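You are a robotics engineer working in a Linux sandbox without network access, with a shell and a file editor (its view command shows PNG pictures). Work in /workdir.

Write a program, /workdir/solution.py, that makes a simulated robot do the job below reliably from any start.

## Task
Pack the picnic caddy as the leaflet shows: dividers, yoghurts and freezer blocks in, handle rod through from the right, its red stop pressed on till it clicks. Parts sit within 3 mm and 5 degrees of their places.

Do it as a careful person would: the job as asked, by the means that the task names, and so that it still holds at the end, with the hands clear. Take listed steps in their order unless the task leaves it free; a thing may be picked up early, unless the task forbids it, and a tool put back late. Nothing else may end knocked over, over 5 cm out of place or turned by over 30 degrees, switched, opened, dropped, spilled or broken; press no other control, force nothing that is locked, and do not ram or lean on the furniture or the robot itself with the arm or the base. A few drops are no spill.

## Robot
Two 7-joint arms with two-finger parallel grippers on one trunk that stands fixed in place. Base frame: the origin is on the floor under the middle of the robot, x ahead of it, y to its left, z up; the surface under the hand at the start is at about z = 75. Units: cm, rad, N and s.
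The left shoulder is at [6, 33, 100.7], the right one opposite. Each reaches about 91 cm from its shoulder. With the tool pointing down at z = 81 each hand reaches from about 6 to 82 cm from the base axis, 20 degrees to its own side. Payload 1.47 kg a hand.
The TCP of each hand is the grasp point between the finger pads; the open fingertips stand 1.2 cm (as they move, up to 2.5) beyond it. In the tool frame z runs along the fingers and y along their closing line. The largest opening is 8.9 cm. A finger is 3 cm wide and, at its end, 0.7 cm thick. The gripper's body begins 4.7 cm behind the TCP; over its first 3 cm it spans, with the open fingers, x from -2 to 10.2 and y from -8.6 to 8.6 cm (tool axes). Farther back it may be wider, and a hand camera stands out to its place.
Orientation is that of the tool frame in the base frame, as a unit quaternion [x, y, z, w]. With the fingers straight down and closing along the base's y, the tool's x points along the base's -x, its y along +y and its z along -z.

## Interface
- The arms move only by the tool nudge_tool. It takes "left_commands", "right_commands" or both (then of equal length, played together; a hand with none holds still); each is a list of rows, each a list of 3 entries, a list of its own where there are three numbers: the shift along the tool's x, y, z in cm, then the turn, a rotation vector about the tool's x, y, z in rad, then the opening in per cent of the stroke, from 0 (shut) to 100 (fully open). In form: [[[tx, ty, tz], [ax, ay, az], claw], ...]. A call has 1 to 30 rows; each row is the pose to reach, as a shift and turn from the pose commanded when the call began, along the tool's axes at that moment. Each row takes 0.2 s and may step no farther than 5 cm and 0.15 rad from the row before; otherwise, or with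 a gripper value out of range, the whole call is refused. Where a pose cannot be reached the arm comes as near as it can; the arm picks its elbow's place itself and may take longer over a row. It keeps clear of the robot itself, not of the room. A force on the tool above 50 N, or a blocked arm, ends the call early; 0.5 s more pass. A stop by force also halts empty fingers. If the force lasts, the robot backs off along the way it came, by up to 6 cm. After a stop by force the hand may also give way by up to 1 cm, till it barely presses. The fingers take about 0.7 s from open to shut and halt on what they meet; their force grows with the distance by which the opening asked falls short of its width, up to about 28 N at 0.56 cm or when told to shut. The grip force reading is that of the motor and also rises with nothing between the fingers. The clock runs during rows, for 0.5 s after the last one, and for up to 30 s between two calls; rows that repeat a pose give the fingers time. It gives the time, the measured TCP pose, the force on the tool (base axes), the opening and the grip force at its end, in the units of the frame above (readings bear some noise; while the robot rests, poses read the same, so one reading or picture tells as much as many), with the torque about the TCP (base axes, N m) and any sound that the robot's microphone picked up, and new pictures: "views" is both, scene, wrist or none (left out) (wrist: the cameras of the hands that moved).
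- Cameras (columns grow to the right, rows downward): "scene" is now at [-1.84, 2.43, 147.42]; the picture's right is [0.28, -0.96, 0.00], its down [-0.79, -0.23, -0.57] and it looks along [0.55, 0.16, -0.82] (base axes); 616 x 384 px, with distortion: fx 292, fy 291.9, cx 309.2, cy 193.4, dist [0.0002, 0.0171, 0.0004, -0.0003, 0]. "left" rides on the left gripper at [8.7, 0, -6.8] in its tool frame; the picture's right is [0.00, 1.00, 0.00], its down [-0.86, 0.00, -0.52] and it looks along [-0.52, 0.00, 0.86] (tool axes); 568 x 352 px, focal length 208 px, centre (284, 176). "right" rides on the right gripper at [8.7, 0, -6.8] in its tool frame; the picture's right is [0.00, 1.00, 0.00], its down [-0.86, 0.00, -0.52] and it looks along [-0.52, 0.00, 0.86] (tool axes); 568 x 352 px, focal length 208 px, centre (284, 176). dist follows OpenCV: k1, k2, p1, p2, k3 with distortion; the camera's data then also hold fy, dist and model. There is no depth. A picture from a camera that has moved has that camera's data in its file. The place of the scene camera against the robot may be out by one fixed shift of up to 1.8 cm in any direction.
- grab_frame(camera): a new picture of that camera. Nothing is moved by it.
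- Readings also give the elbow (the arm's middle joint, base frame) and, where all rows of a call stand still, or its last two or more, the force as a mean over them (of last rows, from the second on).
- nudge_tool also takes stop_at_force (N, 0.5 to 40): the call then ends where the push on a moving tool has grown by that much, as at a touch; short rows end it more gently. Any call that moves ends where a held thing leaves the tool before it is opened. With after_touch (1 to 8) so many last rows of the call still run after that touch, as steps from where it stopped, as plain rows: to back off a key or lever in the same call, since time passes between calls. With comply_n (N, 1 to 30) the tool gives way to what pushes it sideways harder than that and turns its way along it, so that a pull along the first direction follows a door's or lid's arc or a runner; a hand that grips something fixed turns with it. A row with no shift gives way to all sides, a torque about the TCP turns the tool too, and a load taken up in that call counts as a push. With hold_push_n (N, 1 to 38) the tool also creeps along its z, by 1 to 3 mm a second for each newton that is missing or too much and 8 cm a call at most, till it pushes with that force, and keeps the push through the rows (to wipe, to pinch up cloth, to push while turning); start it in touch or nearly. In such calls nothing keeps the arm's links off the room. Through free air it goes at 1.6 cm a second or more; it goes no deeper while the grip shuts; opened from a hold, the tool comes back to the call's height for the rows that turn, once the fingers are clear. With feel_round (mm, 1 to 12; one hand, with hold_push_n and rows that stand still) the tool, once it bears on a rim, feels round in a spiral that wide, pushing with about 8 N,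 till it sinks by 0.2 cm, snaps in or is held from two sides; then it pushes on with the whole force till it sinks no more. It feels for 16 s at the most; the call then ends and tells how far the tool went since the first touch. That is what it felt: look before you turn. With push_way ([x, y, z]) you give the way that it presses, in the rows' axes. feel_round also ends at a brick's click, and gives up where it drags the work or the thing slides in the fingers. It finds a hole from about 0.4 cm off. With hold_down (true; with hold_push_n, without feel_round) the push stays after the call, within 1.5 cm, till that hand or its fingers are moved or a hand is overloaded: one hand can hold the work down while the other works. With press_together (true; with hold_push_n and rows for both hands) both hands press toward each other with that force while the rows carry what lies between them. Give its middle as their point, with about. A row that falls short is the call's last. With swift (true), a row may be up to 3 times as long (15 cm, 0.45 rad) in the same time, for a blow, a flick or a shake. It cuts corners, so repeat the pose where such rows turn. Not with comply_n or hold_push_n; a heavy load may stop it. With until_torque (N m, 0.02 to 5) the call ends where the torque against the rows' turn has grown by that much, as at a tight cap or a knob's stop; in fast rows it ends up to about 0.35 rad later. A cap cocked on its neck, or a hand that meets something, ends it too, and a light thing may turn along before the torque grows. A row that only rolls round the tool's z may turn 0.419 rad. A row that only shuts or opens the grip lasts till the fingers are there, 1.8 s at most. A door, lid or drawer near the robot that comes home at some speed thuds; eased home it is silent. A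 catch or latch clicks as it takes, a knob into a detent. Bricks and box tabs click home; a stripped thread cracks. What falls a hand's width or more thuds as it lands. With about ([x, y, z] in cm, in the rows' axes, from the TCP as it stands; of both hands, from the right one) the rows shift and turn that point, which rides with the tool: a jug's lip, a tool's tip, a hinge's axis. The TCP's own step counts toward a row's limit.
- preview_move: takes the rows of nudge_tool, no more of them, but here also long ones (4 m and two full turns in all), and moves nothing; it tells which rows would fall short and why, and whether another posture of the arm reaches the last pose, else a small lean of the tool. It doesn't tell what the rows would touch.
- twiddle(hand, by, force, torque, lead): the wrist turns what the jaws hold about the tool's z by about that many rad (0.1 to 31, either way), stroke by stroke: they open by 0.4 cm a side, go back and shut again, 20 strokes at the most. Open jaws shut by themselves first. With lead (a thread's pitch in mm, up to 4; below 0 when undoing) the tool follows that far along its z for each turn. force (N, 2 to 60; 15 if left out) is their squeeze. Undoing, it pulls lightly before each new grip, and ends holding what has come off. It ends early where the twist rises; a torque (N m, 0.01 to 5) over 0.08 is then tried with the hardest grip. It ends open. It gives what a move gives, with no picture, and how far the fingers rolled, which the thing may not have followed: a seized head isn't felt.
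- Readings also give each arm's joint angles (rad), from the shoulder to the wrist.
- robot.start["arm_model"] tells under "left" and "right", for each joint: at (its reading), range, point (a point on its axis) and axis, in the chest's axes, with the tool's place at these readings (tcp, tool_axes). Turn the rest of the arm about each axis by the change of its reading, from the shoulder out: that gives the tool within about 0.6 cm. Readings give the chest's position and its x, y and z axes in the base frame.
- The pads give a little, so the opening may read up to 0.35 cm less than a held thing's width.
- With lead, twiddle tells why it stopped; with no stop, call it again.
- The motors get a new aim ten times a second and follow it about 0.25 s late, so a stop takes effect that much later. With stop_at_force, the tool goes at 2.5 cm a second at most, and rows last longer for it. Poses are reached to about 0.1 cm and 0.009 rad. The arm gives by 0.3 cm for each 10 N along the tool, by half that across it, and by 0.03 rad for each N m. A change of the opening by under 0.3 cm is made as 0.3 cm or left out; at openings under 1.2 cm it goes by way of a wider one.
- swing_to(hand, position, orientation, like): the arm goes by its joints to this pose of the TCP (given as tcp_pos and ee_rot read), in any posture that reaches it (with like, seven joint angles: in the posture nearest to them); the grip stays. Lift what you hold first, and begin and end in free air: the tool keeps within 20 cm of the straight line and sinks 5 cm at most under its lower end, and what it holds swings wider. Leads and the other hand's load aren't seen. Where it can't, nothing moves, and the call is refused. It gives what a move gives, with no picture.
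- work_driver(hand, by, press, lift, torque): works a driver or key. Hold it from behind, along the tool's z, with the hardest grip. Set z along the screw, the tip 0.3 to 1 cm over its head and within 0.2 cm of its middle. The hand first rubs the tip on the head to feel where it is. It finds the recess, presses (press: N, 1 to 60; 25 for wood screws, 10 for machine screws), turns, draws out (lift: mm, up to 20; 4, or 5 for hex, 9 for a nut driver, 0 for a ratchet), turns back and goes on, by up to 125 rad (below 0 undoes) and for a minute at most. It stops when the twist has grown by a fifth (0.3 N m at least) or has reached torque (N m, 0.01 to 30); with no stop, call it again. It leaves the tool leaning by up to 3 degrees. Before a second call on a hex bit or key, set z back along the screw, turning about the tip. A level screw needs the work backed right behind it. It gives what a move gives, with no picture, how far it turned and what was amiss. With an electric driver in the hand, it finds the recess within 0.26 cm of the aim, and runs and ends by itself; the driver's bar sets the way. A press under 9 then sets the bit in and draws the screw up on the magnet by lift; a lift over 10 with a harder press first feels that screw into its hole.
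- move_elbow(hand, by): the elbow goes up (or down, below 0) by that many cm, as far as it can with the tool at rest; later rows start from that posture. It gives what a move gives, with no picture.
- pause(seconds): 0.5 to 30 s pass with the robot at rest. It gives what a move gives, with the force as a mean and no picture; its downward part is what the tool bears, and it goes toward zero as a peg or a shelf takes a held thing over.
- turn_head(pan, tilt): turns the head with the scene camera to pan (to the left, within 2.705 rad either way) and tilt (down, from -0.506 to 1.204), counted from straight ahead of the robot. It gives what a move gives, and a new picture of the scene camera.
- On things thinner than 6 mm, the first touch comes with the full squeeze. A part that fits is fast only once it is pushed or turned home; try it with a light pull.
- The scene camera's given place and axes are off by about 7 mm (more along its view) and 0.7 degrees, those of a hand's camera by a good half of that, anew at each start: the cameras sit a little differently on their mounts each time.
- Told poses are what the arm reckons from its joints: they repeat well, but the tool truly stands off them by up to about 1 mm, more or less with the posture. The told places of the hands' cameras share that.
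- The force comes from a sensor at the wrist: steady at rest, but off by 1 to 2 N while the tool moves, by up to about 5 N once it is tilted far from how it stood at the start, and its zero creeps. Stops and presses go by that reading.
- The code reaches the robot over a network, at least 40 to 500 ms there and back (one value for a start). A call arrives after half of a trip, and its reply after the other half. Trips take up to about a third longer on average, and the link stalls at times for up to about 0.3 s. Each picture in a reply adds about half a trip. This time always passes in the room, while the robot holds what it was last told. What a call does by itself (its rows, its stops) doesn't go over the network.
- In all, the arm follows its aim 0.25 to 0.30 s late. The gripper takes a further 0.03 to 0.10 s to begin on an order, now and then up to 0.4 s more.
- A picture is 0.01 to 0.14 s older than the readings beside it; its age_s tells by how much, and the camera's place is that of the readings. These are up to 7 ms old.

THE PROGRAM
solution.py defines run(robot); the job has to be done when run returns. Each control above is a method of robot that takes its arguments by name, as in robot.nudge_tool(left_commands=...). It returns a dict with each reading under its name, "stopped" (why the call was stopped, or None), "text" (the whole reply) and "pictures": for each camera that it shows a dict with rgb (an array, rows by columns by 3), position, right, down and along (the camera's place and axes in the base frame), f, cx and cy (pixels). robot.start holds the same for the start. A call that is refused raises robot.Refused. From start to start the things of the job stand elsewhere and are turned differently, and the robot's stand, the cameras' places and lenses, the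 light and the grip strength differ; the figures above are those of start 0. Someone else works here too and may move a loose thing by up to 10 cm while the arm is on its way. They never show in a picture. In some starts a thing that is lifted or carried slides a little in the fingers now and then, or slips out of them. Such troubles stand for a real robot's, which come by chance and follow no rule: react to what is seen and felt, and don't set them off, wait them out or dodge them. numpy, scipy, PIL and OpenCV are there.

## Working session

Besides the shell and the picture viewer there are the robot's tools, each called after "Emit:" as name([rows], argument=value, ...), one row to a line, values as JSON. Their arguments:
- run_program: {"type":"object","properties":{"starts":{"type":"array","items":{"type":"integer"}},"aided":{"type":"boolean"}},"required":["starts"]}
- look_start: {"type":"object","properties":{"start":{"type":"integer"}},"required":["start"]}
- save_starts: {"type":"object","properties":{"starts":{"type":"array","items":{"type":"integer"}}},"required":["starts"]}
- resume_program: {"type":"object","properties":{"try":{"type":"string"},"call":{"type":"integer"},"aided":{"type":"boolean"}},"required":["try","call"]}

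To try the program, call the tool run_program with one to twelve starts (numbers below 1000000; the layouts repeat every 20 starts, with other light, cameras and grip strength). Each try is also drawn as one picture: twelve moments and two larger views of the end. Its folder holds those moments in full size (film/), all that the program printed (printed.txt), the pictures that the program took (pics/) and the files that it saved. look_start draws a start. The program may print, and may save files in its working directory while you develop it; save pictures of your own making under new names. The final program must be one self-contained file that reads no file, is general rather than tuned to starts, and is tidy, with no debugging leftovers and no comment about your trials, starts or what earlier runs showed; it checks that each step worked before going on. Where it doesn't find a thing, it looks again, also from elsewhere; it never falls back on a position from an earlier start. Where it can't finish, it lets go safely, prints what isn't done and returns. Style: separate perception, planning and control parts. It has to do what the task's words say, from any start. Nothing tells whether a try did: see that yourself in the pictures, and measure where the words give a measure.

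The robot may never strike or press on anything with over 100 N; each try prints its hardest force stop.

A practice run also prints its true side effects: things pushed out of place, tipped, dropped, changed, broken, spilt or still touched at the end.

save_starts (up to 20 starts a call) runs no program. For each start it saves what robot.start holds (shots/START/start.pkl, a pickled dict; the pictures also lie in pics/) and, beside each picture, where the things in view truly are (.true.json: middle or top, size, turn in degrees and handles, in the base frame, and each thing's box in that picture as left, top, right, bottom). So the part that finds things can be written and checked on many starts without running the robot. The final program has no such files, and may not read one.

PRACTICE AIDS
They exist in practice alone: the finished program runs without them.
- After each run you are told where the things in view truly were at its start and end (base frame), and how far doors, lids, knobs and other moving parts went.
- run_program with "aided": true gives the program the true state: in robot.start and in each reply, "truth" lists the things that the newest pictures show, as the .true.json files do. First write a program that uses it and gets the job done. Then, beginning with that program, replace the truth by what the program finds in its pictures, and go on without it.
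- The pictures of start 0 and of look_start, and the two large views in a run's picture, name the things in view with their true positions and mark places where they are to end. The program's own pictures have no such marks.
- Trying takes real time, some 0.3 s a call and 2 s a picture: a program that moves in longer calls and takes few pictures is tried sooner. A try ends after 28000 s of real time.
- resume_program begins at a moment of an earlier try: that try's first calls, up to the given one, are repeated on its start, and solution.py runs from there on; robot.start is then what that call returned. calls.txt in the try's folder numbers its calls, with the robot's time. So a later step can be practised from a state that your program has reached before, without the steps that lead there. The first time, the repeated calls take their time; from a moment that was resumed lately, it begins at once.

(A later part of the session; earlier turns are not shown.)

```bash
cd /workdir; cat dev/drops.py dev/batch.sh dev/sn.sh; sed -n 1,140p dev/sim.py; tail -n +48 <(sort -n /tmp/sim/a/out.txt) | cut -c1-150
```

```text
"""usage: drops.py tag case...   A case number picks layout, stage and where on its way the part slips; /tmp/sim/tag/case has the logs."""
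import os, sys
exec(open('/workdir/dev/lib1.py').read().replace('/workdir/src/', os.environ.get('SRC', '/workdir/src/')))
exec(open('/workdir/dev/sim.py').read())
hooks = open('/workdir/dev/hooks.py').read().replace("    if a not in SAID: _print", "    if 0: _print").replace("    overlay(views)\n    note('  see'", "    note('  see'")
hooks = hooks.replace("        tr = [t for t in (Trace(v, b,", "        continue\n        tr = [t for t in (Trace(v, b,")
exec(hooks)
class Over(BaseException): pass
STAGES = [0, 1, 2, 3, 3, 4, 5, 6, 7, 8, 9, 10, 11, 12, 12, 13, 13]
def setup(case):
    rng = np.random.default_rng(case); layout = int(rng.integers(20)); stage = STAGES[case % len(STAGES)]
    B = true_bodies(layout); T = Table(); T.trays, T.caddy, T.parts = B[:2], B[2], B[3:]; T.known = True; T.caddy.support = 1
    if not stands_square(T): T.caddy.pose = square_place(T)
    for p in T.parts: p.pose = p.origin = T.squared(p)
    for kind, place in PLACES[:stage]:
        spare = T.spare(kind); p = min(spare, key=lambda p: gap(p.pose, T.caddy.pose)[0] + 20 * rng.random()); p.pose, p.carrier = place, T.caddy
    return rng, layout, stage, T
def play_case(case, tag):
    global SPY
    rng, layout, stage, T = setup(case); os.makedirs(f'/tmp/sim/{tag}/{case}', exist_ok=True); os.chdir(f'/tmp/sim/{tag}/{case}'); os.system('rm -f *')
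    S = Sim(layout, T.bodies, T.frame, case, {h: parking_pose(T, h, 0) for h in HANDS}); SPY = Spy(S); SPY.n = 41; J = Job(SPY); J.table = J.pilot.table = T
    kind, place = PLACES[stage]; t0 = time.time(); state = dict(left=rng.uniform(3, 14) if rng.random() < .4 else rng.uniform(10, 38 if kind == 'stop' else 60), dropped=False, seen=False); said = []
    def on_tick(h, way):
        state['left'] -= way; part = T.held_by(h)
        late = part and np.linalg.norm((S.tool(h) - T.caddy.pose @ place @ inverse(part.pose))[:2, 3]) < (1 if kind != 'stop' else 5)
        if (state['left'] < 0 or late) and not state['dropped']:
            state['dropped'] = True; S.slip_width = S.opening(h); S.slip(h, True); note('DROP', apply(inverse(T.caddy.pose), S.tool(h)[:3, 3]))
            state['which'] = min((i for i, k in enumerate(S.kinds) if k == part.kind), key=lambda i: np.linalg.norm((S.true()[i] - S.tool(h))[:3, 3]))
            S.kick = S.ids[state['which']], np.r_[rng.normal(0, .05, 2), 0, rng.normal(0, 1.2, 3)]
    S.on_tick = on_tick if not os.environ.get('NODROP') else None
    def where(i):
        f = S.true()[i]; c = inverse(S.true()[2]) @ f; t = inverse(S.frame) @ f
        zone = 'floor' if t[2, 3] < -2 else 'caddy' if (np.abs(c[:2, 3]) < (12.5, 7)).all() else next((n + ' tray' for n, g in zip('LR', S.true()) if (np.abs((inverse(g) @ f)[:2, 3]) < (15, 10.5)).all()), 'table')
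        return f'{zone} {(c if zone == "caddy" else t)[:3, 3].round(1)} tilt {angle_between(f[:3, 2], Z):.0f}'
    recover = J.recover
    def recover_():
        if state['dropped'] and not state['seen']:
            for _ in range(150): S.tick({})
            state['seen'] = where(state['which']); note('LIES', state['seen']); spot = S.true()[state['which']][:3, 3]
            cv2.imwrite('drop.png', S.snapshot(spot)); pickle.dump((S.kinds, S.true(), state['which']), open('drop.pkl', 'wb'))
            if any(f[2, 3] < 70 for f in S.true()): state['seen'] += ' FLOOR'; raise Over
        said.append(1)
        if time.time() - t0 > 240: raise Over
        recover()
    J.recover = recover_; steps = J.steps(); steps = steps[2:14] + steps[15:16]
    def stop_step():
        stop = J.fetch_stop(); J.pilot.fly('left', J.pilot.holding(stop, stop_place(4))); J.pilot.watch('right', (-3, -20, 23), (-14, 0, 13)); J.pilot.align(stop, stop_place(2.5), ACROSS_THE_ROD, 0.1, 3)
    steps.append(('stop', stop_step, False)); last = stage; ok = True
    try:
        while True:
            ok = J.attempt(*steps[last][:2])
            strays = [p for p in T.parts if p.kind not in ('rod', 'stop') and p in T.spare(p.kind) and (p.carrier or p.pose[2, 2] < .97)]
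            if not ok or last >= 11 or not (strays or T.missing()): break
            last += 1
        if ok and 4 <= stage < 12 and last == 11: ok = J.attempt('inspect', J.inspect)
    except Over: ok = False
    C = inverse(S.true()[2]); bad = [k for k, p in PLACES[:last + 1] if min(misfit(k, C @ f, p if k != 'stop' else stop_place(2.5)) for kk, f in zip(S.kinds, S.true()) if kk == k) > (1.3 if last >= 11 else 3)]
    cv2.imwrite('end.png', S.snapshot(S.true()[state.get('which', 2)][:3, 3]))
    _print(case, 'FLOOR' if 'FLOOR' in str(state['seen']) else 'ok' if ok and not bad else 'FAIL', f'L{layout} s{stage}', kind, '|', state['seen'], '| troubles', len(said), 'calls', SPY.n - 41, f'F{S.hardest:.0f}', f'{time.time() - t0:.0f}s', bad[:2] or '', flush=True)
if __name__ == '__main__':
    for case in map(int, sys.argv[2:]):
        try: play_case(case, sys.argv[1])
        except Exception: _print(case, 'CRASH', traceback.format_exc()[-700:], flush=True)
# usage: batch.sh tag cases...
export OMP_NUM_THREADS=1 OPENBLAS_NUM_THREADS=1
tag=$1; shift; mkdir -p /tmp/sim/$tag; rm -rf /tmp/sim/$tag/src; cp -r /workdir/src /tmp/sim/$tag/src; export SRC=/tmp/sim/$tag/src/
echo "$@" | tr ' ' '\n' | xargs -P2 -n1 python /workdir/dev/drops.py $tag > /tmp/sim/$tag/out.txt 2>&1
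awk '{print $2}' /tmp/sim/$tag/out.txt | sort | uniq -c | tr '\n' ' '
# usage: sn.sh tag case [pattern]
grep -v "   !" /tmp/sim/$1/$2/notes.txt | sed -n '/LIES/,$p' | grep "${3:-LIES\|PRINT\|plan\|FORGET\|rest\|drawing\|handover}" | awk '{k=$0; sub(/[0-9.]+s$/,"",k); if (k!=p) print; p=k}' | cut -c1-${W:-170}
"""A rough local stand-in for the robot: floating grippers, my own shapes, a tiny rasteriser."""
import mujoco, os
M_ = 0.01
def fm(a): return ' '.join(f'{x:.5f}' for x in np.ravel(a))
def quat(f): return np.roll(Rotation.from_matrix(f[:3, :3]).as_quat(), 1)
def lathe(profile, n=24): return np.vstack([ring(r, z, n) for r, z in profile])
def slices(profile, n=24): return [lathe(p, n) for p in zip(profile, profile[1:]) if p[1][1] > p[0][1]]
def caddy_solids():
    out = []
    for c in SHAPES['caddy'].corners:
        if c[:, 2].max() < 15: out.append(c); continue
        xs = c[:, 0].min(), c[:, 0].max(); out.append(box(xs, (-1.72, 1.72), (11, 13.0)))
        a = np.arange(13) * np.pi / 6
        R = lambda t: 1.74 if np.sin(t) >= -1e-6 else min(1.72 / max(abs(np.cos(t)), 1e-6), 2.0)
        for t, u in zip(a, a[1:]): out.append(np.array([(x, r * np.cos(w), HOLE_HEIGHT + r * np.sin(w)) for x in xs for w in (t, u) for r in (0.765, R(w))]))
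    return out
def clip_solids():
    out = []
    for c in SHAPES['clips'].corners:
        x, y = c[:, :2].mean(0); half = c[:, 1].max() - y; xs = (x - .6, x + .6)
        if half < 1: out += [box(xs, (y + s * .3, y + s * .62), (0, 1.6)) for s in (-1, 1)]
        else: out += [box(xs, (y + s * .78, y + s * 1.1), (0, 1.9)) for s in (-1, 1)] + [box(xs, (y - .8, y + .8), (0, 1.33))]
    return out
WHITE = (225, 222, 215)
def looks(kind):
    S = SHAPES[kind]
    if kind == 'caddy': return [(c, (196, 152, 92)) for c in caddy_solids()]
    if 'divider' in kind: return [(c, (205, 182, 135)) for c in S.corners]
    if kind == 'freezer block': return list(zip(S.corners, [(50, 135, 200), WHITE]))
    if 'yoghurt' in kind:
        col = (135, 50, 140) if 'grape' in kind else (228, 135, 35); p = S.profile
        p = [p[0], (p[0][0] + .06, -4.3), *p[1:-1], (p[-1][0], 4.3), (p[-1][0], 4.55), p[-1]]
        return [(c, WHITE if i in (0, 7) else col if i == 8 else ('label', col)) for i, c in enumerate(slices(p))]
    if kind == 'rod': return [(c, (115, 72, 48)) for c in slices(S.profile, 16)]
    if kind == 'stop': return [(c, (200, 45, 42)) for c in slices(S.profile, 20)] + [(lathe([(.42, -.91), (.42, 0)], 12), (60, 12, 12))]
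    return [(c, (112, 135, 152)) for c in S.corners]
MASS = {'caddy': .36, 'tray': .35, 'short divider': .016, 'long divider': .032, 'freezer block': .14, 'grape yoghurt': .12, 'orange yoghurt': .12, 'rod': .028, 'stop': .008}
class Facets:
    def __init__(s, corners, colour, rng):
        s.v = np.asarray(corners, float); h = ConvexHull(s.v); eq, idx = np.unique(h.equations.round(3), axis=0, return_inverse=True); s.polys = []; s.eq = []
        for k, e in enumerate(eq):
            i = np.unique(h.simplices[idx.ravel() == k]); p = s.v[i] - s.v[i].mean(0); a = unit(p[0]); b = np.cross(e[:3], a)
            s.polys.append(i[np.argsort(np.arctan2(p @ b, p @ a))]); s.eq.append(h.equations[idx.ravel() == k][0])
        s.eq = np.array(s.eq)
        if colour[0] == 'label':
            w = rng.random(len(eq))[:, None]; s.col = np.where(w < .2, WHITE, np.array(colour[1]) * np.where(w > .85, .55, .9))
        else: s.col = np.tile(colour, (len(eq), 1)).astype(float)
def render(things, cam, f, size, inside, rng, k=2):
    W, H = size[0] * k, size[1] * k; f = f * k; c = np.array([W, H]) / 2 - .5
    inv = np.full((H, W), 1 / 400, 'f4'); lab = np.zeros((H, W), np.int32); cols = [np.array([[120, 112, 100.]])]; n = 1; back = inverse(cam); light = back[:3, :3] @ unit([-.4, .25, 1])
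    for F, frame in things:
        T = back @ frame; v = apply(T, F.v)
        if v[:, 2].max() < 1: continue
        N = F.eq[:, :3] @ T[:3, :3].T; d = F.eq[:, 3] - N @ T[:3, 3]; front = np.nonzero(d > 1e-3)[0]; polys = {}
        if v[:, 2].min() > 1:
            p = v[:, :2] / v[:, 2:] * f + c; lo, hi = p.min(0), p.max(0)
            if (hi < 0).any() or lo[0] >= W or lo[1] >= H: continue
            polys = {j: p[F.polys[j]] for j in front}
        else:
            for j in front:
                q = v[F.polys[j]]; out = []
                for a, b in zip(q, np.roll(q, -1, 0)):
                    if a[2] >= 1: out.append(a)
                    if (a[2] >= 1) != (b[2] >= 1): out.append(a + (b - a) * (1 - a[2]) / (b[2] - a[2]))
                if len(out) > 2: out = np.array(out); polys[j] = out[:, :2] / out[:, 2:] * f + c
            if not polys: continue
            p = np.vstack(list(polys.values())); lo, hi = p.min(0), p.max(0)
        x0, y0 = np.maximum(lo.astype(int) - 1, 0); x1, y1 = np.minimum(hi.astype(int) + 2, (W, H))
        if x1 <= x0 or y1 <= y0: continue
        own = np.zeros((y1 - y0, x1 - x0), np.uint8)
        for j, q in polys.items(): cv2.fillConvexPoly(own, ((q - (x0, y0)) * 16).round().astype(np.int32), int(j) + 1, cv2.LINE_8, 4)
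        yy, xx = np.nonzero(own); j = own[yy, xx] - 1; yy += y0; xx += x0; P = (-N / np.where(d > 1e-3, d, 1)[:, None]).astype('f4')
        z = np.clip(P[j, 0] * ((xx - c[0]) / f) + P[j, 1] * ((yy - c[1]) / f) + P[j, 2], 1 / v[:, 2].max(), 1 / max(1, v[:, 2].min())); w = z > inv[yy, xx]
        inv[yy[w], xx[w]] = z[w]; lab[yy[w], xx[w]] = j[w].astype(np.int32) + n; n += len(N)
        cols.append(F.col * (.56 + .38 * np.maximum(N @ light, -.1) + .12 * np.maximum(-N[:, 2], 0))[:, None])
    im = cv2.resize(np.vstack(cols).astype('f4')[lab], size, interpolation=cv2.INTER_AREA); z = 1 / inv[::k, ::k]
    g = (np.stack(np.meshgrid(np.arange(size[0]), np.arange(size[1])), -1).astype('f4') * k - c.astype('f4')) / f
    T = (inverse(inside) @ cam).astype('f4'); p = np.dstack([g * z[..., None], z]) @ T[:3, :3].T + T[:3, 3]
    shade = np.where((np.abs(p[..., 0]) < 11.7) & (np.abs(p[..., 1]) < 5.95), np.clip(.42 + .58 * (p[..., 2] - .7) / 5, .42, 1), 1)
    zc = np.minimum(z, 90); shade = shade * (1 - .3 * np.clip((zc - cv2.GaussianBlur(zc, (0, 0), 5)) / 1.5, 0, 1))
    return np.clip(cv2.GaussianBlur(im * shade[..., None].astype('f4'), (0, 0), .55) + rng.normal(0, 2.5, im.shape), 0, 255).astype(np.uint8)

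class Sim:
    class Refused(Exception): pass
    DT = 0.002
    def __init__(s, layout, bodies, table_frame, seed=0, tools=None):
        s.rng = rng = np.random.default_rng(seed); s.kinds = [b.kind for b in bodies]; s.assets = []; s.st0 = pickle.load(open(f'/workdir/shots/{layout}/start.pkl', 'rb')); s.frame = F = table_frame
        def geom(c, extra=''):
            c = np.asarray(c, float) * M_; lo, hi = c.min(0), c.max(0)
            if len(c) == 8 and np.all(np.isclose(c, lo) | np.isclose(c, hi)): return f'<geom type="box" pos="{fm((lo + hi) / 2)}" size="{fm((hi - lo) / 2)}" {extra}/>'
            if len(c) == 34: return f'<geom type="capsule" fromto="0 0 -.1165 0 0 .12" size=".00675" {extra}/>'
            s.assets.append(f'<mesh name="m{len(s.assets)}" vertex="{fm(c)}"/>'); return f'<geom type="mesh" mesh="m{len(s.assets) - 1}" {extra}/>'
        def at(f): return f'pos="{fm(f[:3, 3] * M_)}" quat="{fm(quat(f))}"'
        room = [(box((-85, 85), (-14.5, 50), (-4, 0)), (222, 220, 224)), (box((-300, 300), (-200, 200), (-80, -75)), (120, 92, 66)),
                ([(x, y, z) for x in (-20, 21) for y, z in ((23, 0), (36.5, 26.6), (40, 0))], (235, 232, 222)),
                (lathe([(4.2, 0), (4.4, 9.4)], 16) + (-38, 18, 0), (215, 208, 180)), (lathe([(3, 0), (6, 5)], 16) + (28, 27, 0), WHITE)]
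        xml = f'<body name="room" {at(F)}>' + ''.join(geom(c) for c, _ in room) + '</body>'
        s.room = [(Facets(c, col, rng), F) for c, col in room]; s.visual = []
        for i, b in enumerate(bodies):
            look = looks(b.kind) + ([(c, (112, 135, 152)) for c in clip_solids()] if i == 0 else []); solids = [c for c, _ in look]
            if 'yoghurt' in b.kind: solids = [lathe(b.shape.profile, 20)]
            if b.kind == 'rod': solids = [lathe([(.3, -13.5), (.41, -13.38), (.41, -12)], 12), lathe([(.55, -12.4), (.675, -12.27), (.675, 12.2)], 16), lathe([(1.125, 12.1), (1.125, 13.15), (.8, 13.5)], 16)]
            if 'divider' in b.kind: solids = [box((c[:, 0].min() + .09, c[:, 0].max() - .09), (-.23, .23), (c[:, 2].min(), c[:, 2].max())) for c in solids]
            if b.kind == 'rod': solids[1] = lathe([(.675, -12.3), (.675, 12.2)], 17); solids.append(lathe([(.5, -12.4), (.65, -12.25), (.65, -11.6)], 16))
            if b.kind == 'stop': solids = [lathe(b.shape.profile, 20)]
            density = MASS[b.kind] / sum(ConvexHull(c).volume for c in solids) * 1e6
            xml += f'<body name="b{i}" {at(moved(b.at(), .01 * Z))}><joint type="free" damping="{2e-5 * MASS[b.kind] / .1}"/>' + ''.join(geom(c, f'density="{density}"') for c in solids) + '</body>'
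            s.visual.append([Facets(c, col, rng) for c, col in look])
        tools = tools or Arms(type('R', (), dict(start=s.st0))).tools; act = eq = ''
        half = np.linspace(0, 4.45, 20); poly = np.polyfit(half * M_, [(fingertip(2 * h) - fingertip(3.5)) * M_ for h in half], 4)[::-1]; G = gripper_corners(3.5)
        for h, bit in zip(HANDS, (2, 4)):
            ct = f'contype="{bit}" conaffinity="{7 - bit}" mass="0"'
            xml += f'<body name="t{h}" mocap="true" {at(tools[h])}><site name="t{h}"/></body><body name="{h}" {at(tools[h])} gravcomp="1" sleep="never"><freejoint/><site name="{h}"/><inertial pos="0 0 -.02" mass="2" diaginertia=".03 .03 .03"/>' + ''.join(geom(c, ct) for c in G[6:] + [WRIST])
            for n, sg in enumerate((-1, 1)):
                xml += f'<body name="{h}{n}" gravcomp="1"><inertial pos="0 0 0" mass=".1" diaginertia="1e-4 1e-4 1e-4"/><joint name="{h}{n}" type="slide" axis="0 {sg} 0" range="0 .0445" damping="60" armature="1"/><joint name="{h}z{n}" type="slide" axis="0 0 1" armature="1"/>'
                xml += geom(np.array(G[n]) - (0, sg * 1.75, 0), ct + f' name="pad{h}{n}" priority="1" condim="4" friction="1 .006 .0001"') + ''.join(geom(np.array(c) - (0, sg * 1.75, 0), ct) for c in G[2 + 2 * n:4 + 2 * n]) + '</body>'
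                eq += f'<joint joint1="{h}z{n}" joint2="{h}{n}" polycoef="{" ".join(map(str, poly))}" solref=".004 1" solimp=".99 .999 .001"/>'
                act += f'<position name="{h}{n}" joint="{h}{n}" kp="10000" forcerange="-26 26"/>'
            eq += f'<joint joint1="{h}0" joint2="{h}1" solref=".004 1" solimp=".99 .999 .001"/>'; xml += '</body>'
            for g, kp, kv in zip(np.eye(6), (6600, 6600, 3300, 33, 33, 33), (300, 300, 200, 2, 2, 2)): act += f'<position site="{h}" refsite="t{h}" gear="{fm(g)}" kp="{kp}" kv="{kv}"/>'
        s.m = m = mujoco.MjModel.from_xml_string(f'<mujoco><option timestep="{s.DT}" integrator="implicitfast" cone="elliptic" impratio="20" iterations="30" noslip_iterations="3"><flag sleep="enable"/></option><default><geom friction=".55 .003 .0002" solref=".005 1" solimp=".97 .995 .001"/></default><asset>{"".join(s.assets)}</asset><worldbody>{xml}</worldbody><equality>{eq}</equality><actuator>{act}</actuator></mujoco>')
        m.opt.sleep_tolerance = 1e-3
        s.d = mujoco.MjData(m); s.ids = [m.body(f'b{i}').id for i in range(len(bodies))]
        s.cmd, s.claw, s.asked = dict(tools), dict.fromkeys(HANDS, 4.0), dict.fromkeys(HANDS, 4.0); s.parts_of = {h: [m.body(h + n).id for n in ('', '0', '1')] for h in HANDS}
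        for h in HANDS:
            for n in '01': s.d.joint(h + n).qpos[0] = .02
        s.pan = 0.2; s.hardest = 0; s.slipping = None; s.on_tick = None; s.fixture_push = 0
        for _ in range(40): s.tick({})
        s.start = s.reply(None); s.start['pictures'] = {}
    def body_pose(s, i): return pose(s.d.xpos[i] / M_, s.d.xmat[i].reshape(3, 3))
    def true(s): return [s.body_pose(i) for i in s.ids]
    def tool(s, h): return s.body_pose(s.parts_of[h][0])
    def opening(s, h): return float(s.d.joint(h + '0').qpos[0] + s.d.joint(h + '1').qpos[0]) / M_
    def force(s, h): return s.d.cfrc_ext[s.parts_of[h], 3:].sum(0)
    def slip(s, h, on):
        for n in '01': s.m.geom('pad' + h + n).friction[:2] = (1e-5, 1e-7) if on else (1, .006)
        s.slipping = (h, s.d.time) if on else None
    def steady(s):
        '''A light thing between two pads gets more inertia, so that the solver holds it still.'''
        pairs = s.m.geom_bodyid[s.d.contact.geom]; gripped = set()
```

```bash
cd /workdir; for c in 38 34 18; do echo "== $c"; W=200 bash dev/sn.sh a $c | head -24; done; sed -n 140,200p dev/sim.py | cut -c1-220
```

```text
== 38
50 16 LIES table [-13.4  10.1   1.1] tilt 91
50 16 FORGET long divider [59.75 32.71 95.  ]
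62 34   rest long divider  [63.94 36.94 76.21] [-0.79 -0.62 -0.03] 0.99
62 34   plan long divider 2.0 left [63.94 36.94 76.21] tool z [-0.02  0.08 -1.  ] grip [ 2.84 -1.14  0.  ] yaw 128 open 6.5 1.2s
71 54   handover 2.62 [-0.66 -0.29  0.69] [-3.15  0.    1.78] [ 0.21 -0.   -0.98] 0.5s
85 79 PRINT put in the long divider: the right hand fell short by 2.4 cm (out of reach)
91 83 PRINT put in the long divider: the right hand fell short by 2.3 cm (out of reach)
97 86 PRINT put in the long divider: the right hand fell short by 2.3 cm (out of reach)
103 90 PRINT put in the long divider: the right hand fell short by 2.3 cm (out of reach)
109 94 PRINT put in the long divider: the right hand fell short by 2.3 cm (out of reach)
115 97 PRINT put in the long divider: the right hand fell short by 2.3 cm (out of reach)
121 101 PRINT put in the long divider: the right hand fell short by 2.3 cm (out of reach)
== 34
50 16 LIES L tray [-27.3   6.    2. ] tilt 55
50 16 FORGET short divider [43.91 45.1  95.  ]
62 35   rest short divider  [45.06 46.52 77.1 ] [0.77 0.   0.64] 0.96
62 35   plan short divider 0.7 left [37.57 57.19 77.82] tool z [ 0.  0. -1.] grip [0.   0.   1.81] yaw -90 open 2.2 0.1s
85 77   rest short divider in caddy [-5.68  0.    3.1 ] [0. 0. 1.] 0.98
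89 79   plan short divider 0.27 left [42.06 42.39 77.83] tool z [ 0.01 -0.   -1.  ] grip [0.   0.   1.81] yaw -90 open 2.2 0.1s
111 115   rest short divider in caddy [0.  0.  3.1] [0. 0. 1.] 0.98
115 118   plan short divider 10.62 left [45.06 46.52 77.1 ] tool z [ 0.64 -0.   -0.77] grip [3.9  2.19 0.  ] yaw -90 open 6.5 7.4s
115 118   plan long divider 2.84 left [47.76 49.74 77.85] tool z [-0.01 -0.77 -0.64] grip [-11.21   0.     2.3 ] yaw -90 open 2.2 0.8s
115 118   drawing short divider 13.88 left [45.06 46.52 79.68] [5.91 6.79 0.  ] 0.8s
131 154   rest long divider  [33.79 19.36 77.41] [ 0.01 -0.    1.  ] 0.64
133 157 PRINT put in the short divider: room had to be made round the short divider
137 158 FORGET long divider [33.79 19.36 77.41]
137 158 FORGET short divider [45.06 46.52 77.1 ]
145 173   rest long divider  [33.73 19.29 77.43] [-0.  0.  1.] 0.99
145 173   rest short divider  [45.9  46.43 76.74] [-1.    0.04 -0.  ] 1.0
145 173   plan short divider 1.58 left [45.9  46.43 76.74] tool z [-0.01 -0.17 -0.99] grip [-3.9  -1.74  0.  ] yaw 88 open 6.5 0.8s
153 188   handover 1.28 [ 0.21 -0.69  0.69] [0.31 0.   1.78] [-0.21  0.   -0.98] 0.6s
179 231   rest short divider in caddy [5.68 0.   3.1 ] [0. 0. 1.] 0.95
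== 18
51 18 LIES table [-12.9   2.5   2.2] tilt 27
51 18 FORGET short divider [42.48 16.87 95.01]
63 37   rest short divider  [40.45 19.37 78.35] [-0.14 -0.46  0.88] 0.71
63 37   plan short divider 0.2 left [35.42 44.39 77.81] tool z [ 0. -0. -1.] grip [0.   0.   1.81] yaw -89 open 2.2 0.1s
87 81   rest short divider in caddy [0.  0.  3.1] [0. 0. 1.] 0.98
91 84   plan short divider 11.76 left [40.45 19.37 78.35] tool z [ 0.17 -0.77 -0.61] grip [2.   1.66 0.35] yaw 178 open 6.5 6.7s
91 84   drawing short divider inf 0.3s
98 98 PRINT put in the short divider: the fingers met something on their way to the short divider
102 100 FORGET short divider [39.97 20.54 78.34]
111 119   rest short divider  [40.42 19.25 77.35] [ 0.01 -0.46  0.89] 0.98
111 119   plan short divider 15.53 left [40.42 19.25 77.35] tool z [-0.01  0.46 -0.89] grip [-2.2   0.    3.01] yaw 2 open 2.2 6.5s
111 119   drawing short divider inf 0.3s
116 134 PRINT put in the short divider: the left hand fell short by 2.7 cm (the force on the tool changed by as much as was asked)
120 136   plan short divider 15.54 left [40.36 19.2  77.34] tool z [-0.01  0.46 -0.89] grip [-2.2   0.    3.01] yaw 2 open 2.2 6.5s
120 136   drawing short divider inf 0.3s
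123 142 PRINT put in the short divider: the left hand fell short by 2.7 cm (the force on the tool changed by as much as was asked)
127 144   plan short divider 15.54 left [40.35 19.2  77.34] tool z [-0.01  0.46 -0.89] grip [-2.2   0.    3.01] yaw 2 open 2.2 6.5s
127 144   drawing short divider inf 0.3s
130 150 PRINT put in the short divider: the left hand fell short by 2.7 cm (the force on the tool changed by as much as was asked)
134 152   plan short divider 15.53 left [40.35 19.19 77.34] tool z [-0.01  0.46 -0.89] grip [-2.2   0.    3.01] yaw 2 open 2.2 6.5s
134 152   drawing short divider inf 0.3s
137 159 PRINT put in the short divider: the left hand fell short by 2.7 cm (the force on the tool changed by as much as was asked)
141 160   plan short divider 15.51 left [40.35 19.2  77.33] tool z [-0.01  0.46 -0.89] grip [-2.2   0.    3.01] yaw 2 open 2.2 6.5s
141 160   drawing short divider inf 0.3s
        pairs = s.m.geom_bodyid[s.d.contact.geom]; gripped = set()
        for h in HANDS: gripped |= set.intersection(*[set(pairs[(pairs == f).any(1)].ravel()) for f in s.parts_of[h][1:]]) if not (s.slipping and s.slipping[0] == h) else set()
        if not hasattr(s, 'w0'): s.w0, s.gripped = s.m.body_invweight0.copy(), set()
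        for i in (gripped ^ s.gripped) & set(s.ids):
            extra = np.array([.3, 4e-4]) * (i in gripped); a = s.m.body_dofadr[i]
            s.m.dof_armature[a:a + 6] = np.repeat(extra, 3); s.m.dof_M0[a:a + 6] = np.r_[[s.m.body_mass[i]] * 3, s.m.body_inertia[i]] + np.repeat(extra, 3); s.m.body_invweight0[i] = 1 / (1 / s.w0[i] + extra)
        s.gripped = gripped
    def tick(s, aims):
        for h in HANDS:
            if h in aims: i = HANDS.index(h); s.d.mocap_pos[i], s.d.mocap_quat[i] = aims[h]
            s.claw[h] += min(max(s.asked[h] - s.claw[h], -.25), .25)
            s.d.ctrl[8 * HANDS.index(h):][:2] = s.claw[h] / 2 * M_ - .003 * (s.claw[h] < .01)
            if s.slipping and s.slipping[0] == h:
                s.d.ctrl[8 * HANDS.index(h):][:2] = (s.slip_width + .12) / 2 * M_
                if s.kick and s.d.time > s.slipping[1] + .09: s.d.qvel[s.m.body_dofadr[s.kick[0]]:][:6] += s.kick[1]; s.kick = None
                if s.d.time > s.slipping[1] + .35: s.slip(h, False)
        s.steady()
        mujoco.mj_step(s.m, s.d, 10); mujoco.mj_rnePostConstraint(s.m, s.d)
    def reply(s, stopped):
        r = dict(stopped=stopped, heard=None, clock=round(s.d.time, 1), text='')
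        for h in HANDS:
            t = s.tool(h); _, e, roll = posture(h, t)
            r.update({h + '_tcp_pos': t[:3, 3].round(2).tolist(), h + '_ee_rot': Rotation.from_matrix(t[:3, :3]).as_quat(), h + '_elbow': e.round(1).tolist(), h + '_opening': round(s.opening(h), 2),
                      h + '_joint angles': [0] * 6 + [round(np.radians(roll), 3)], h + '_wrist_force': s.force(h).round(1).tolist(), h + '_grip_force': 0})
        return r
    def nudge_tool(s, stop_at_force=None, hold_push_n=None, push_way=None, **kw):
        rows = {h: kw[h + '_commands'] for h in HANDS if kw.get(h + '_commands')}; origin = dict(s.cmd); stopped = None; n = len(next(iter(rows.values()))); assert n <= 30
        zero = {h: s.force(h) for h in rows}; smooth = dict(zero); creep = np.zeros(3); last = dict.fromkeys(rows, np.eye(4))
        held = {h: s.opening(h) - s.asked[h] > .15 and abs(rows[h][-1][2] / 100 * FULL_OPENING - s.asked[h]) < .01 for h in rows}
        for i in range(n):
            ends = {}; ticks = 10
            for h in rows:
                t, r, c = rows[h][i]; f = pose(t, rotation(r)); d, a = gap(last[h], f); last[h] = f
                if d > 5.001 or a > 8.6: raise s.Refused('row too long')
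                f = origin[h] @ f; over = stretch(h, f) - 64.2
                if over > 0: f = moved(f, -over * unit(posture(h, f)[0] - SHOULDERS[h]))
                s.asked[h] = c / 100 * FULL_OPENING; ends[h] = f
                ticks = max(ticks, int(d / .05) if stop_at_force else 0, int(abs(s.asked[h] - s.claw[h]) / .25) + 3)
            qs = {h: (s.cmd[h][:3, 3], quat(s.cmd[h]), f[:3, 3], quat(f) * np.sign(quat(f) @ quat(s.cmd[h]))) for h, f in ends.items()}
            for k in range(1, ticks + 1):
                u = k / ticks; s.tick({h: ((p + u * (P - p) + creep) * M_, q + u * (Q - q)) for h, (p, q, P, Q) in qs.items()})
                for h in rows:
                    smooth[h] = .6 * smooth[h] + .4 * s.force(h); push = smooth[h] - zero[h]; size = np.sqrt(smooth[h] @ smooth[h]); s.hardest = max(s.hardest, size)
                    if hold_push_n:
                        way = origin[h][:3, :3] @ push_way; creep += way * .003 * (hold_push_n + smooth[h] @ way)
                    if stop_at_force and np.sqrt(push @ push) > stop_at_force: stopped = 'the force on the tool changed by as much as was asked'
                    if size > 50: stopped = 'force above 50 N'
                    if held[h] and s.opening(h) - s.asked[h] < .08: stopped = 'the held thing left the tool'
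                    if held[h] and s.on_tick and not stop_at_force: s.on_tick(h, np.linalg.norm(qs[h][2] - qs[h][0]) / ticks)
                if stopped: break
            if stopped: break
            s.cmd.update(ends)
        for h in rows: s.cmd[h] = s.tool(h) if stopped else moved(s.cmd[h], creep)
        aims = {h: (s.cmd[h][:3, 3] * M_, quat(s.cmd[h])) for h in rows}
        for _ in range(18): s.tick(aims)
        while s.slipping: [s.tick(aims) for _ in range(15)]
        return s.reply(stopped)
    def move_elbow(s, **k): return s.reply(None)
    swing_to = move_elbow
    def turn_head(s, pan, tilt): s.pan = pan; return s.reply(None)
    def things(s, camera=None):
```

```bash
cd /workdir; for d in $(grep -l "slipped out\|left the tool\|leaves the tool\|held thing" runs/*/printed.txt | grep -v "start[23]0[0-9][0-9]/" | xargs -n1 dirname); do echo "$d: $(grep -m1 "slipped out\|left the tool\|held thing" $d/printed.txt | cut -c1-150) || $(tail -1 $d/printed.txt | cut -c1-60)"; done; wc -l /tmp/sim/a/out.txt
```

```text
runs/017_start2: <run_path>.Trouble: the right hand fell short by 4.2 cm (stopped in row 7 (right hand): the held thing left the tool; the commanded pose is now the me || calls 402 clock 895
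runs/017_start5: <run_path>.Trouble: the right hand fell short by 2.5 cm (stopped in row 6 (right hand): the held thing left the tool; the commanded pose is now the me || calls 363 clock 830
runs/020_start27: [231] put in the grape yoghurt: the left hand fell short by 12.9 cm (stopped in row 7 (left hand): the held thing left the tool; the com || calls 642 clock 1491
runs/020_start29: [237] put in the orange yoghurt: the left hand fell short by 36.8 cm (stopped in row 4 (left hand): the held thing left the tool; the co || calls 443 clock 865
runs/021_start13: [84] put in the grape yoghurt: the grape yoghurt slipped out of the left hand || calls 521 clock 1240
runs/021_start5: [37] put in the freezer block: the freezer block slipped out of the right hand || calls 450 clock 1202
runs/024_start41: [37] put in the short divider: the short divider slipped out of the left hand || calls 139 clock 301
runs/024_start53: [36] put in the short divider: the short divider slipped out of the left hand || calls 157 clock 401
runs/024_start55: [37] put in the short divider: the short divider slipped out of the left hand || calls 216 clock 452
runs/024_start62: [37] put in the short divider: the short divider slipped out of the left hand || calls 206 clock 416
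runs/025_start41: [37] put in the short divider: the short divider slipped out of the left hand || calls 169 clock 350
runs/025_start53: [36] put in the short divider: the short divider slipped out of the left hand || calls 242 clock 682
runs/025_start63: [53] put in the short divider: the short divider slipped out of the left hand || calls 466 clock 821
runs/026_start46: [54] thread the rod: the rod slipped out of the left hand || calls 217 clock 528
runs/026_start57: [55] thread the rod: the rod slipped out of the left hand || calls 325 clock 1256
runs/026_start59: [54] thread the rod: the rod slipped out of the left hand || calls 226 clock 495
runs/026_start64: [52] thread the rod: the rod slipped out of the left hand || calls 105 clock 277
runs/027_start100: [34] turn the label to the front: the left hand fell short by 2.5 cm (stopped in row 17 (left hand): the held thing left the tool; the  || calls 573 clock 1164
runs/038_start266: [33] turn the label to the front: the left hand fell short by 0.1 cm (stopped in row 5 (left hand): the held thing left the tool; the c || calls 482 clock 1030
runs/038_start272: [383] thread the rod: the left hand fell short by 0.1 cm (stopped in row 5 (left hand): the held thing left the tool; the commanded pose || calls 511 clock 1108
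runs/038_start276: [91] put in the short divider: the left hand fell short by 39.1 cm (stopped in row 5 (left hand): the held thing left the tool; the com || calls 524 clock 1102
runs/038_start282: [302] put in the orange yoghurt: the left hand fell short by 31.4 cm (stopped in row 6 (left hand): the held thing left the tool; the co || calls 505 clock 1064
runs/039_start272: [215] thread the rod: the right hand fell short by 0.1 cm (stopped in row 5 (right hand): the held thing left the tool; the commanded po || ['thread the rod', 'press the stop on', 'check the result']
runs/042_start1006: put in the short divider: the left hand fell short by 43.5 cm (stopped in row 4 (left hand): the held thing left the tool; the commanded pose is now t || Not done: put in the short divider; put in the long divider;
runs/043_start1006: [268] put in the orange yoghurt: the right hand fell short by 36.7 cm (stopped in row 5 (right hand): the held thing left the tool; the  || calls 506 clock 1157
runs/050_start1017: put in the grape yoghurt: the right hand fell short by 0.8 cm (stopped in row 12 (right hand): the held thing left the tool; the commanded pose is now || Not done: put in all yoghurts and freezer blocks; thread the
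runs/059_start1033: put in the short divider: the left hand fell short by 39.1 cm (stopped in row 5 (left hand): the held thing left the tool; the commanded pose is now t || Not done: put in the short divider; put in the short divider
51 /tmp/sim/a/out.txt
```

```bash
cd /workdir; pkill xargs; pkill -f drops.py; cat dev/views.py dev/mont.py | cut -c1-200; python dev/mont.py m0.png 4 1 0 /tmp/sim/a/34/drop.png /tmp/sim/a/34/end.png /tmp/sim/a/18/drop.png /tmp/sim/a/38/end.png; tail -32 /tmp/sim/a/34/notes.txt | cut -c1-180
```

```text
# usage: views.py run first last cols scale  -> /tmp/m.png of the logged pictures
import sys,glob,pickle,cv2,numpy as np
run,a,b,cols,sc=sys.argv[1],int(sys.argv[2]),int(sys.argv[3]),int(sys.argv[4]),float(sys.argv[5])
ims=[]
for f in sorted(glob.glob((run if run[0]=='/' else '/workdir/runs/'+run)+'/v*.pkl')):
    n=int(f[-8:-4])
    if a<=n<=b:
        d=pickle.load(open(f,'rb')); im=cv2.imdecode(d['rgb'],1)[...,::-1]
        im=cv2.resize(im if d['cam']=='scene' else im[::-1,::-1],(int(568*sc),int(352*sc))).copy()
        cv2.putText(im,str(n),(4,16),0,.5,(0,255,0)); ims.append(im)
while len(ims)%cols: ims.append(ims[0]*0)
cv2.imwrite('/tmp/m.png',np.vstack([np.hstack(ims[i:i+cols]) for i in range(0,len(ims),cols)]))
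import sys
from PIL import Image
# usage: mont.py out cols scale rot files...
out,cols,sc,rot=sys.argv[1],int(sys.argv[2]),float(sys.argv[3]),int(sys.argv[4]); fs=sys.argv[5:]
ims=[Image.open(f).convert('RGB') for f in fs]
ims=[i.rotate(rot) if i.size==(568,352) else i for i in ims]
w=int(max(i.size[0] for i in ims)*sc);h=int(max(i.size[1] for i in ims)*sc)
W=Image.new('RGB',(w*cols,h*((len(ims)+cols-1)//cols)))
for k,i in enumerate(ims): W.paste(i.resize((int(i.size[0]*sc),int(i.size[1]*sc)),Image.BICUBIC),(w*(k%cols),h*(k//cols)))
W.save(out)
122 131   feel left 7 False short [ 0.01  0.01 -0.  ] [0. 0. 0.]
123 132   grip left long divider asked 0 got 0.46 0
131 154   feel left 5 True short [ 0.   -0.03  0.64] [ 0.  -0.1  0. ]
131 154   foot lo l -1.112 -0.017 tcp -1.262 -0.019
131 154   rest long divider  [33.79 19.36 77.41] [ 0.01 -0.    1.  ] 0.64
133 157 PRINT put in the short divider: room had to be made round the short divider
133 157 RECOVER
137 158   see s+l+r | caddy s1.00 d0.01/0.1 err[-0.03 -0.01  0.04] tilt 0
137 158 FORGET long divider [33.79 19.36 77.41]
137 158 FORGET short divider [45.06 46.52 77.1 ]
137 158   see s+l+r | grape yoghurt s0.93 d0.05/0.0 err[ 0.    0.05 -0.01] tilt 0 | freezer block s0.96 d0.03/0.4 err[-0.04  0.01 -0.03] tilt 0 | orange yoghurt s0.99 d0.03/0.0 err
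145 173   see l+l+l+l | caddy s1.00 d0.02/0.0 err[-0.01 -0.    0.04] tilt 0
145 173   see l+l+l+l | rod s0.99 d0.33/0.3 err[0.   0.   0.01] tilt 90 | grape yoghurt s0.96 d0.05/0.1 err[-0.01  0.01 -0.01] tilt 0 | grape yoghurt s0.98 d0.03/0.0 err[0.   0.03 
145 173   rest long divider  [33.73 19.29 77.43] [-0.  0.  1.] 0.99
145 173   rest short divider  [45.9  46.43 76.74] [-1.    0.04 -0.  ] 1.0
145 173   plan short divider 1.58 left [45.9  46.43 76.74] tool z [-0.01 -0.17 -0.99] grip [-3.9  -1.74  0.  ] yaw 88 open 6.5 0.8s
145 173   plan short divider 1.58 left [45.9  46.43 76.74] tool z [-0.01 -0.17 -0.99] grip [-3.9  -1.74  0.  ] yaw 88 open 6.5 0.8s
149 183   see l | short divider s0.87 d0.16/1.1 err[-0.05 -0.    0.41] tilt 90
151 185   feel left 7 False short [-0.  0. -0.] [0. 0. 0.]
152 186   grip left short divider asked 0 got 4.8 0
153 188   handover 1.28 [ 0.21 -0.69  0.69] [0.31 0.   1.78] [-0.21  0.   -0.98] 0.6s
159 198   see l+r | short divider@l s0.86 d0.32/1.3 err[-0.11  0.1   0.14] tilt 133
161 202   feel right 7 False short [ 0.    0.01 -0.  ] [0. 0. 0.]
162 202   grip right short divider asked 0 got 0.46 0
171 220   see l+r | caddy s1.00 d0.01/0.1 err[-0.01  0.01  0.03] tilt 0 | short divider@r s0.99 d0.11/1.5 err[-0.02 -0.    0.01] tilt 180
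172 222   feel right 6 False short [ 0.   -0.01  0.  ] [ 0.   0.  -0.2]
174 222   see l+r | caddy s0.98 d0.01/0.1 err[0.   0.   0.03] tilt 0 | short divider@r s1.00 d0.03/0.3 err[-0.01  0.01  0.02] tilt 180
177 223   see l+r | caddy s0.99 d0.01/0.0 err[0.   0.01 0.02] tilt 0 | short divider@r s0.95 d0.02/0.2 err[-0.01  0.02  0.04] tilt 180
178 226   feel right 3 False short [0. 0. 0.] [ 0.   0.  -0.2]
179 231   feel right 5 True short [0.   0.   0.42] [0. 0. 0.]
179 231   rest short divider in caddy [5.68 0.   3.1 ] [0. 0. 1.] 0.95
183 234   see l+r | caddy s0.99 d0.01/0.0 err[0.   0.01 0.03] tilt 0 | short divider s0.93 d0.00/0.0 err[0.01 0.02 0.03] tilt 180
```

View /workdir/m0.png

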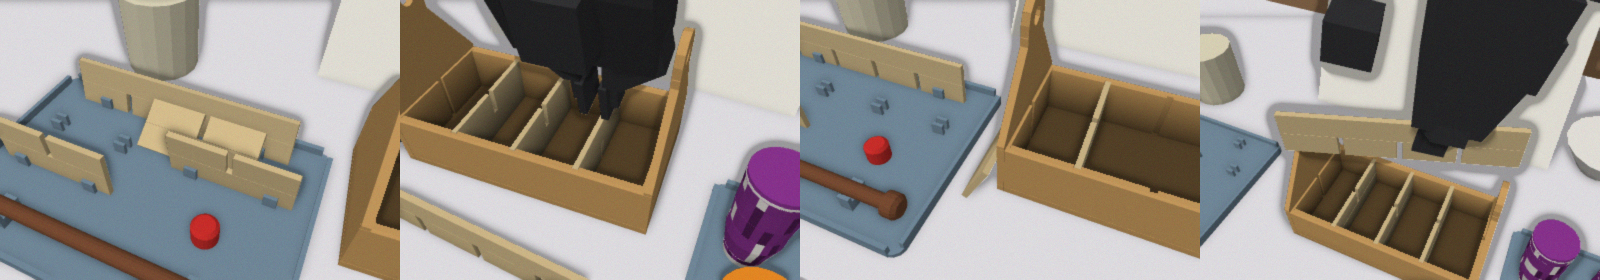

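```bash
cd /workdir; grep -n "^7[0-9] \|^8[0-5] " /tmp/sim/a/38/notes.txt | cut -c1-200 | head -30; grep -n "def \|^class" dev/hooks.py | cut -c1-140; cat dev/lib1.py | cut -c1-200 | head -40
```

```text
20:70 52   grip left long divider asked 0 got 4.8 0
21:71 54   handover 2.62 [-0.66 -0.29  0.69] [-3.15  0.    1.78] [ 0.21 -0.   -0.98] 0.5s
22:77 64   see l+r | long divider@l s0.98 d0.06/0.3 err[0.01 0.   0.03] tilt 46
23:79 68   feel right 7 False short [ 0. -0. -0.] [0. 0. 0.]
24:80 69   grip right long divider asked 0 got 0.46 0
25:85 79 PRINT put in the long divider: the right hand fell short by 2.4 cm (out of reach)
26:85 79 RECOVER
9:def note(*a):
11:def print(*a):
17:class Spy:
18:    def __init__(s, robot): s.r = robot; s.start = robot.start; s.Refused = robot.Refused; s.n = 0; s.truth = robot.start.get('truth'); s
19:    def __getattr__(s, name):
20:        def call(**kw):
33:def view(self, camera, pictures):
41:def fit(views, free, *a, **k):
45:def overlay(views):
54:def true_error(b, views):
61:def confirm(self, views, *bodies):
72:def wrap_method(cls, name, after=None, before=None):
74:    def g(self, *a, **k):
90:def set_down(s, part, frame):
96:def noted(fn):
97:    def g(table, parts, *a):
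104:def plan_handover(*a):
107:def plan_drawing(table, part):
110:def hollowness(views, body, known):
115:def plan_turn(table, goal, lift):
118:def run(robot):
125:def start_stop(s, stop):
126:    def feel(p, hand, goal, *a):
import glob, json, pickle, sys, time
exec(''.join(open(f).read() for f in sorted(glob.glob('/workdir/src/*.py'))))
np.set_printoptions(precision=2, suppress=True, linewidth=200)
KINDS = {'picnic caddy': 'caddy', 'short divider': 'short divider', 'long divider': 'long divider', 'freezer block': 'freezer block',
         'grape yoghurt': 'grape yoghurt', 'orange yoghurt': 'orange yoghurt', 'handle rod': 'rod', 'red end stop': 'stop'}
def true_bodies(s):
    T = json.load(open(f'/workdir/shots/{s % 20}/pics/000_scene.true.json'))['things']
    L = [t for t in T if 'long div' in t['name']][0]; I = [t for t in T if 'sealed' in t['name'] or 'freezer' in t['name']]
    B = [Body('tray', flat(*L['centre'][:2], 75, L['yaw']) @ shift(y=-8)), Body('tray', flat(*np.mean([t['centre'][:2] for t in I], 0), 75, I[0]['yaw']))]
    for t in T:
        k = [v for n, v in KINDS.items() if n in t['name']]
        if k:
            c = list(t['centre'])
            if k[0] == 'caddy': c[2] = 75
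            B.append(Body(k[0], flat(*c, t['yaw']) if k[0] != 'rod' else flat(*c, L['yaw']) @ turn(Y, 90)))
    return B
def new_mounts():
    m = {hand: Mount(spreads(0.4, 0.4, 0.5, 0.6, 0.6, 0.6)) for hand in HANDS}
    m['scene'] = Mount(spreads(1.2, 1.2, 1.2, 0.8, 0.8, 0.8)); return m
def start_views(s, mounts):
    st = pickle.load(open(f'/workdir/shots/{s}/start.pkl', 'rb'))
    class R: start = st
    a = Arms(R)
    return [View(c, st['pictures'][c], mounts[c], a.tools, a.openings, a.elbows) for c in ('scene', 'left', 'right')], a
def load_view(f, mounts, with_error=False):
    d = pickle.load(open(f, 'rb'))
    t = d['told']
    pic = dict(rgb=cv2.imdecode(d['rgb'], 1), position=t[:3, 3], right=t[:3, 0], down=t[:3, 1], along=t[:3, 2], f=d['focal'][0], fy=d['focal'][1], cx=d['centre'][0] + .5, cy=d['centre'][1] + .5)
    if with_error: mounts[d['cam']].error = d['error']
    v = View(d['cam'], pic, mounts[d['cam']], d['tools'], d['openings'], d.get('elbows') or {h: posture(h, d['tools'][h])[1] for h in HANDS}); v.d = d
    return v
def labels(view, bodies, step=2):
    """ray cast: index of body per sampled pixel, and the hit point in the body's frame"""
    px = np.stack(np.meshgrid(np.arange(0, view.size[0], step), np.arange(0, view.size[1], step)), -1)
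    rays = view.rays(px.reshape(-1, 2)); eye = view.camera[:3, 3]
    best = np.full(len(rays), 1e9); lab = np.full(len(rays), -1); hit = np.zeros((len(rays), 3))
    for i, (sol, fr) in enumerate([(b.shape, b.at(view.tools)) for b in bodies] + view.arms):
        back = inverse(fr); e = apply(back, eye); r = rays @ back[:3, :3].T
        idx = np.nonzero(sol.may_block(e, e + 200 * r))[0]
        if not len(idx): continue
```

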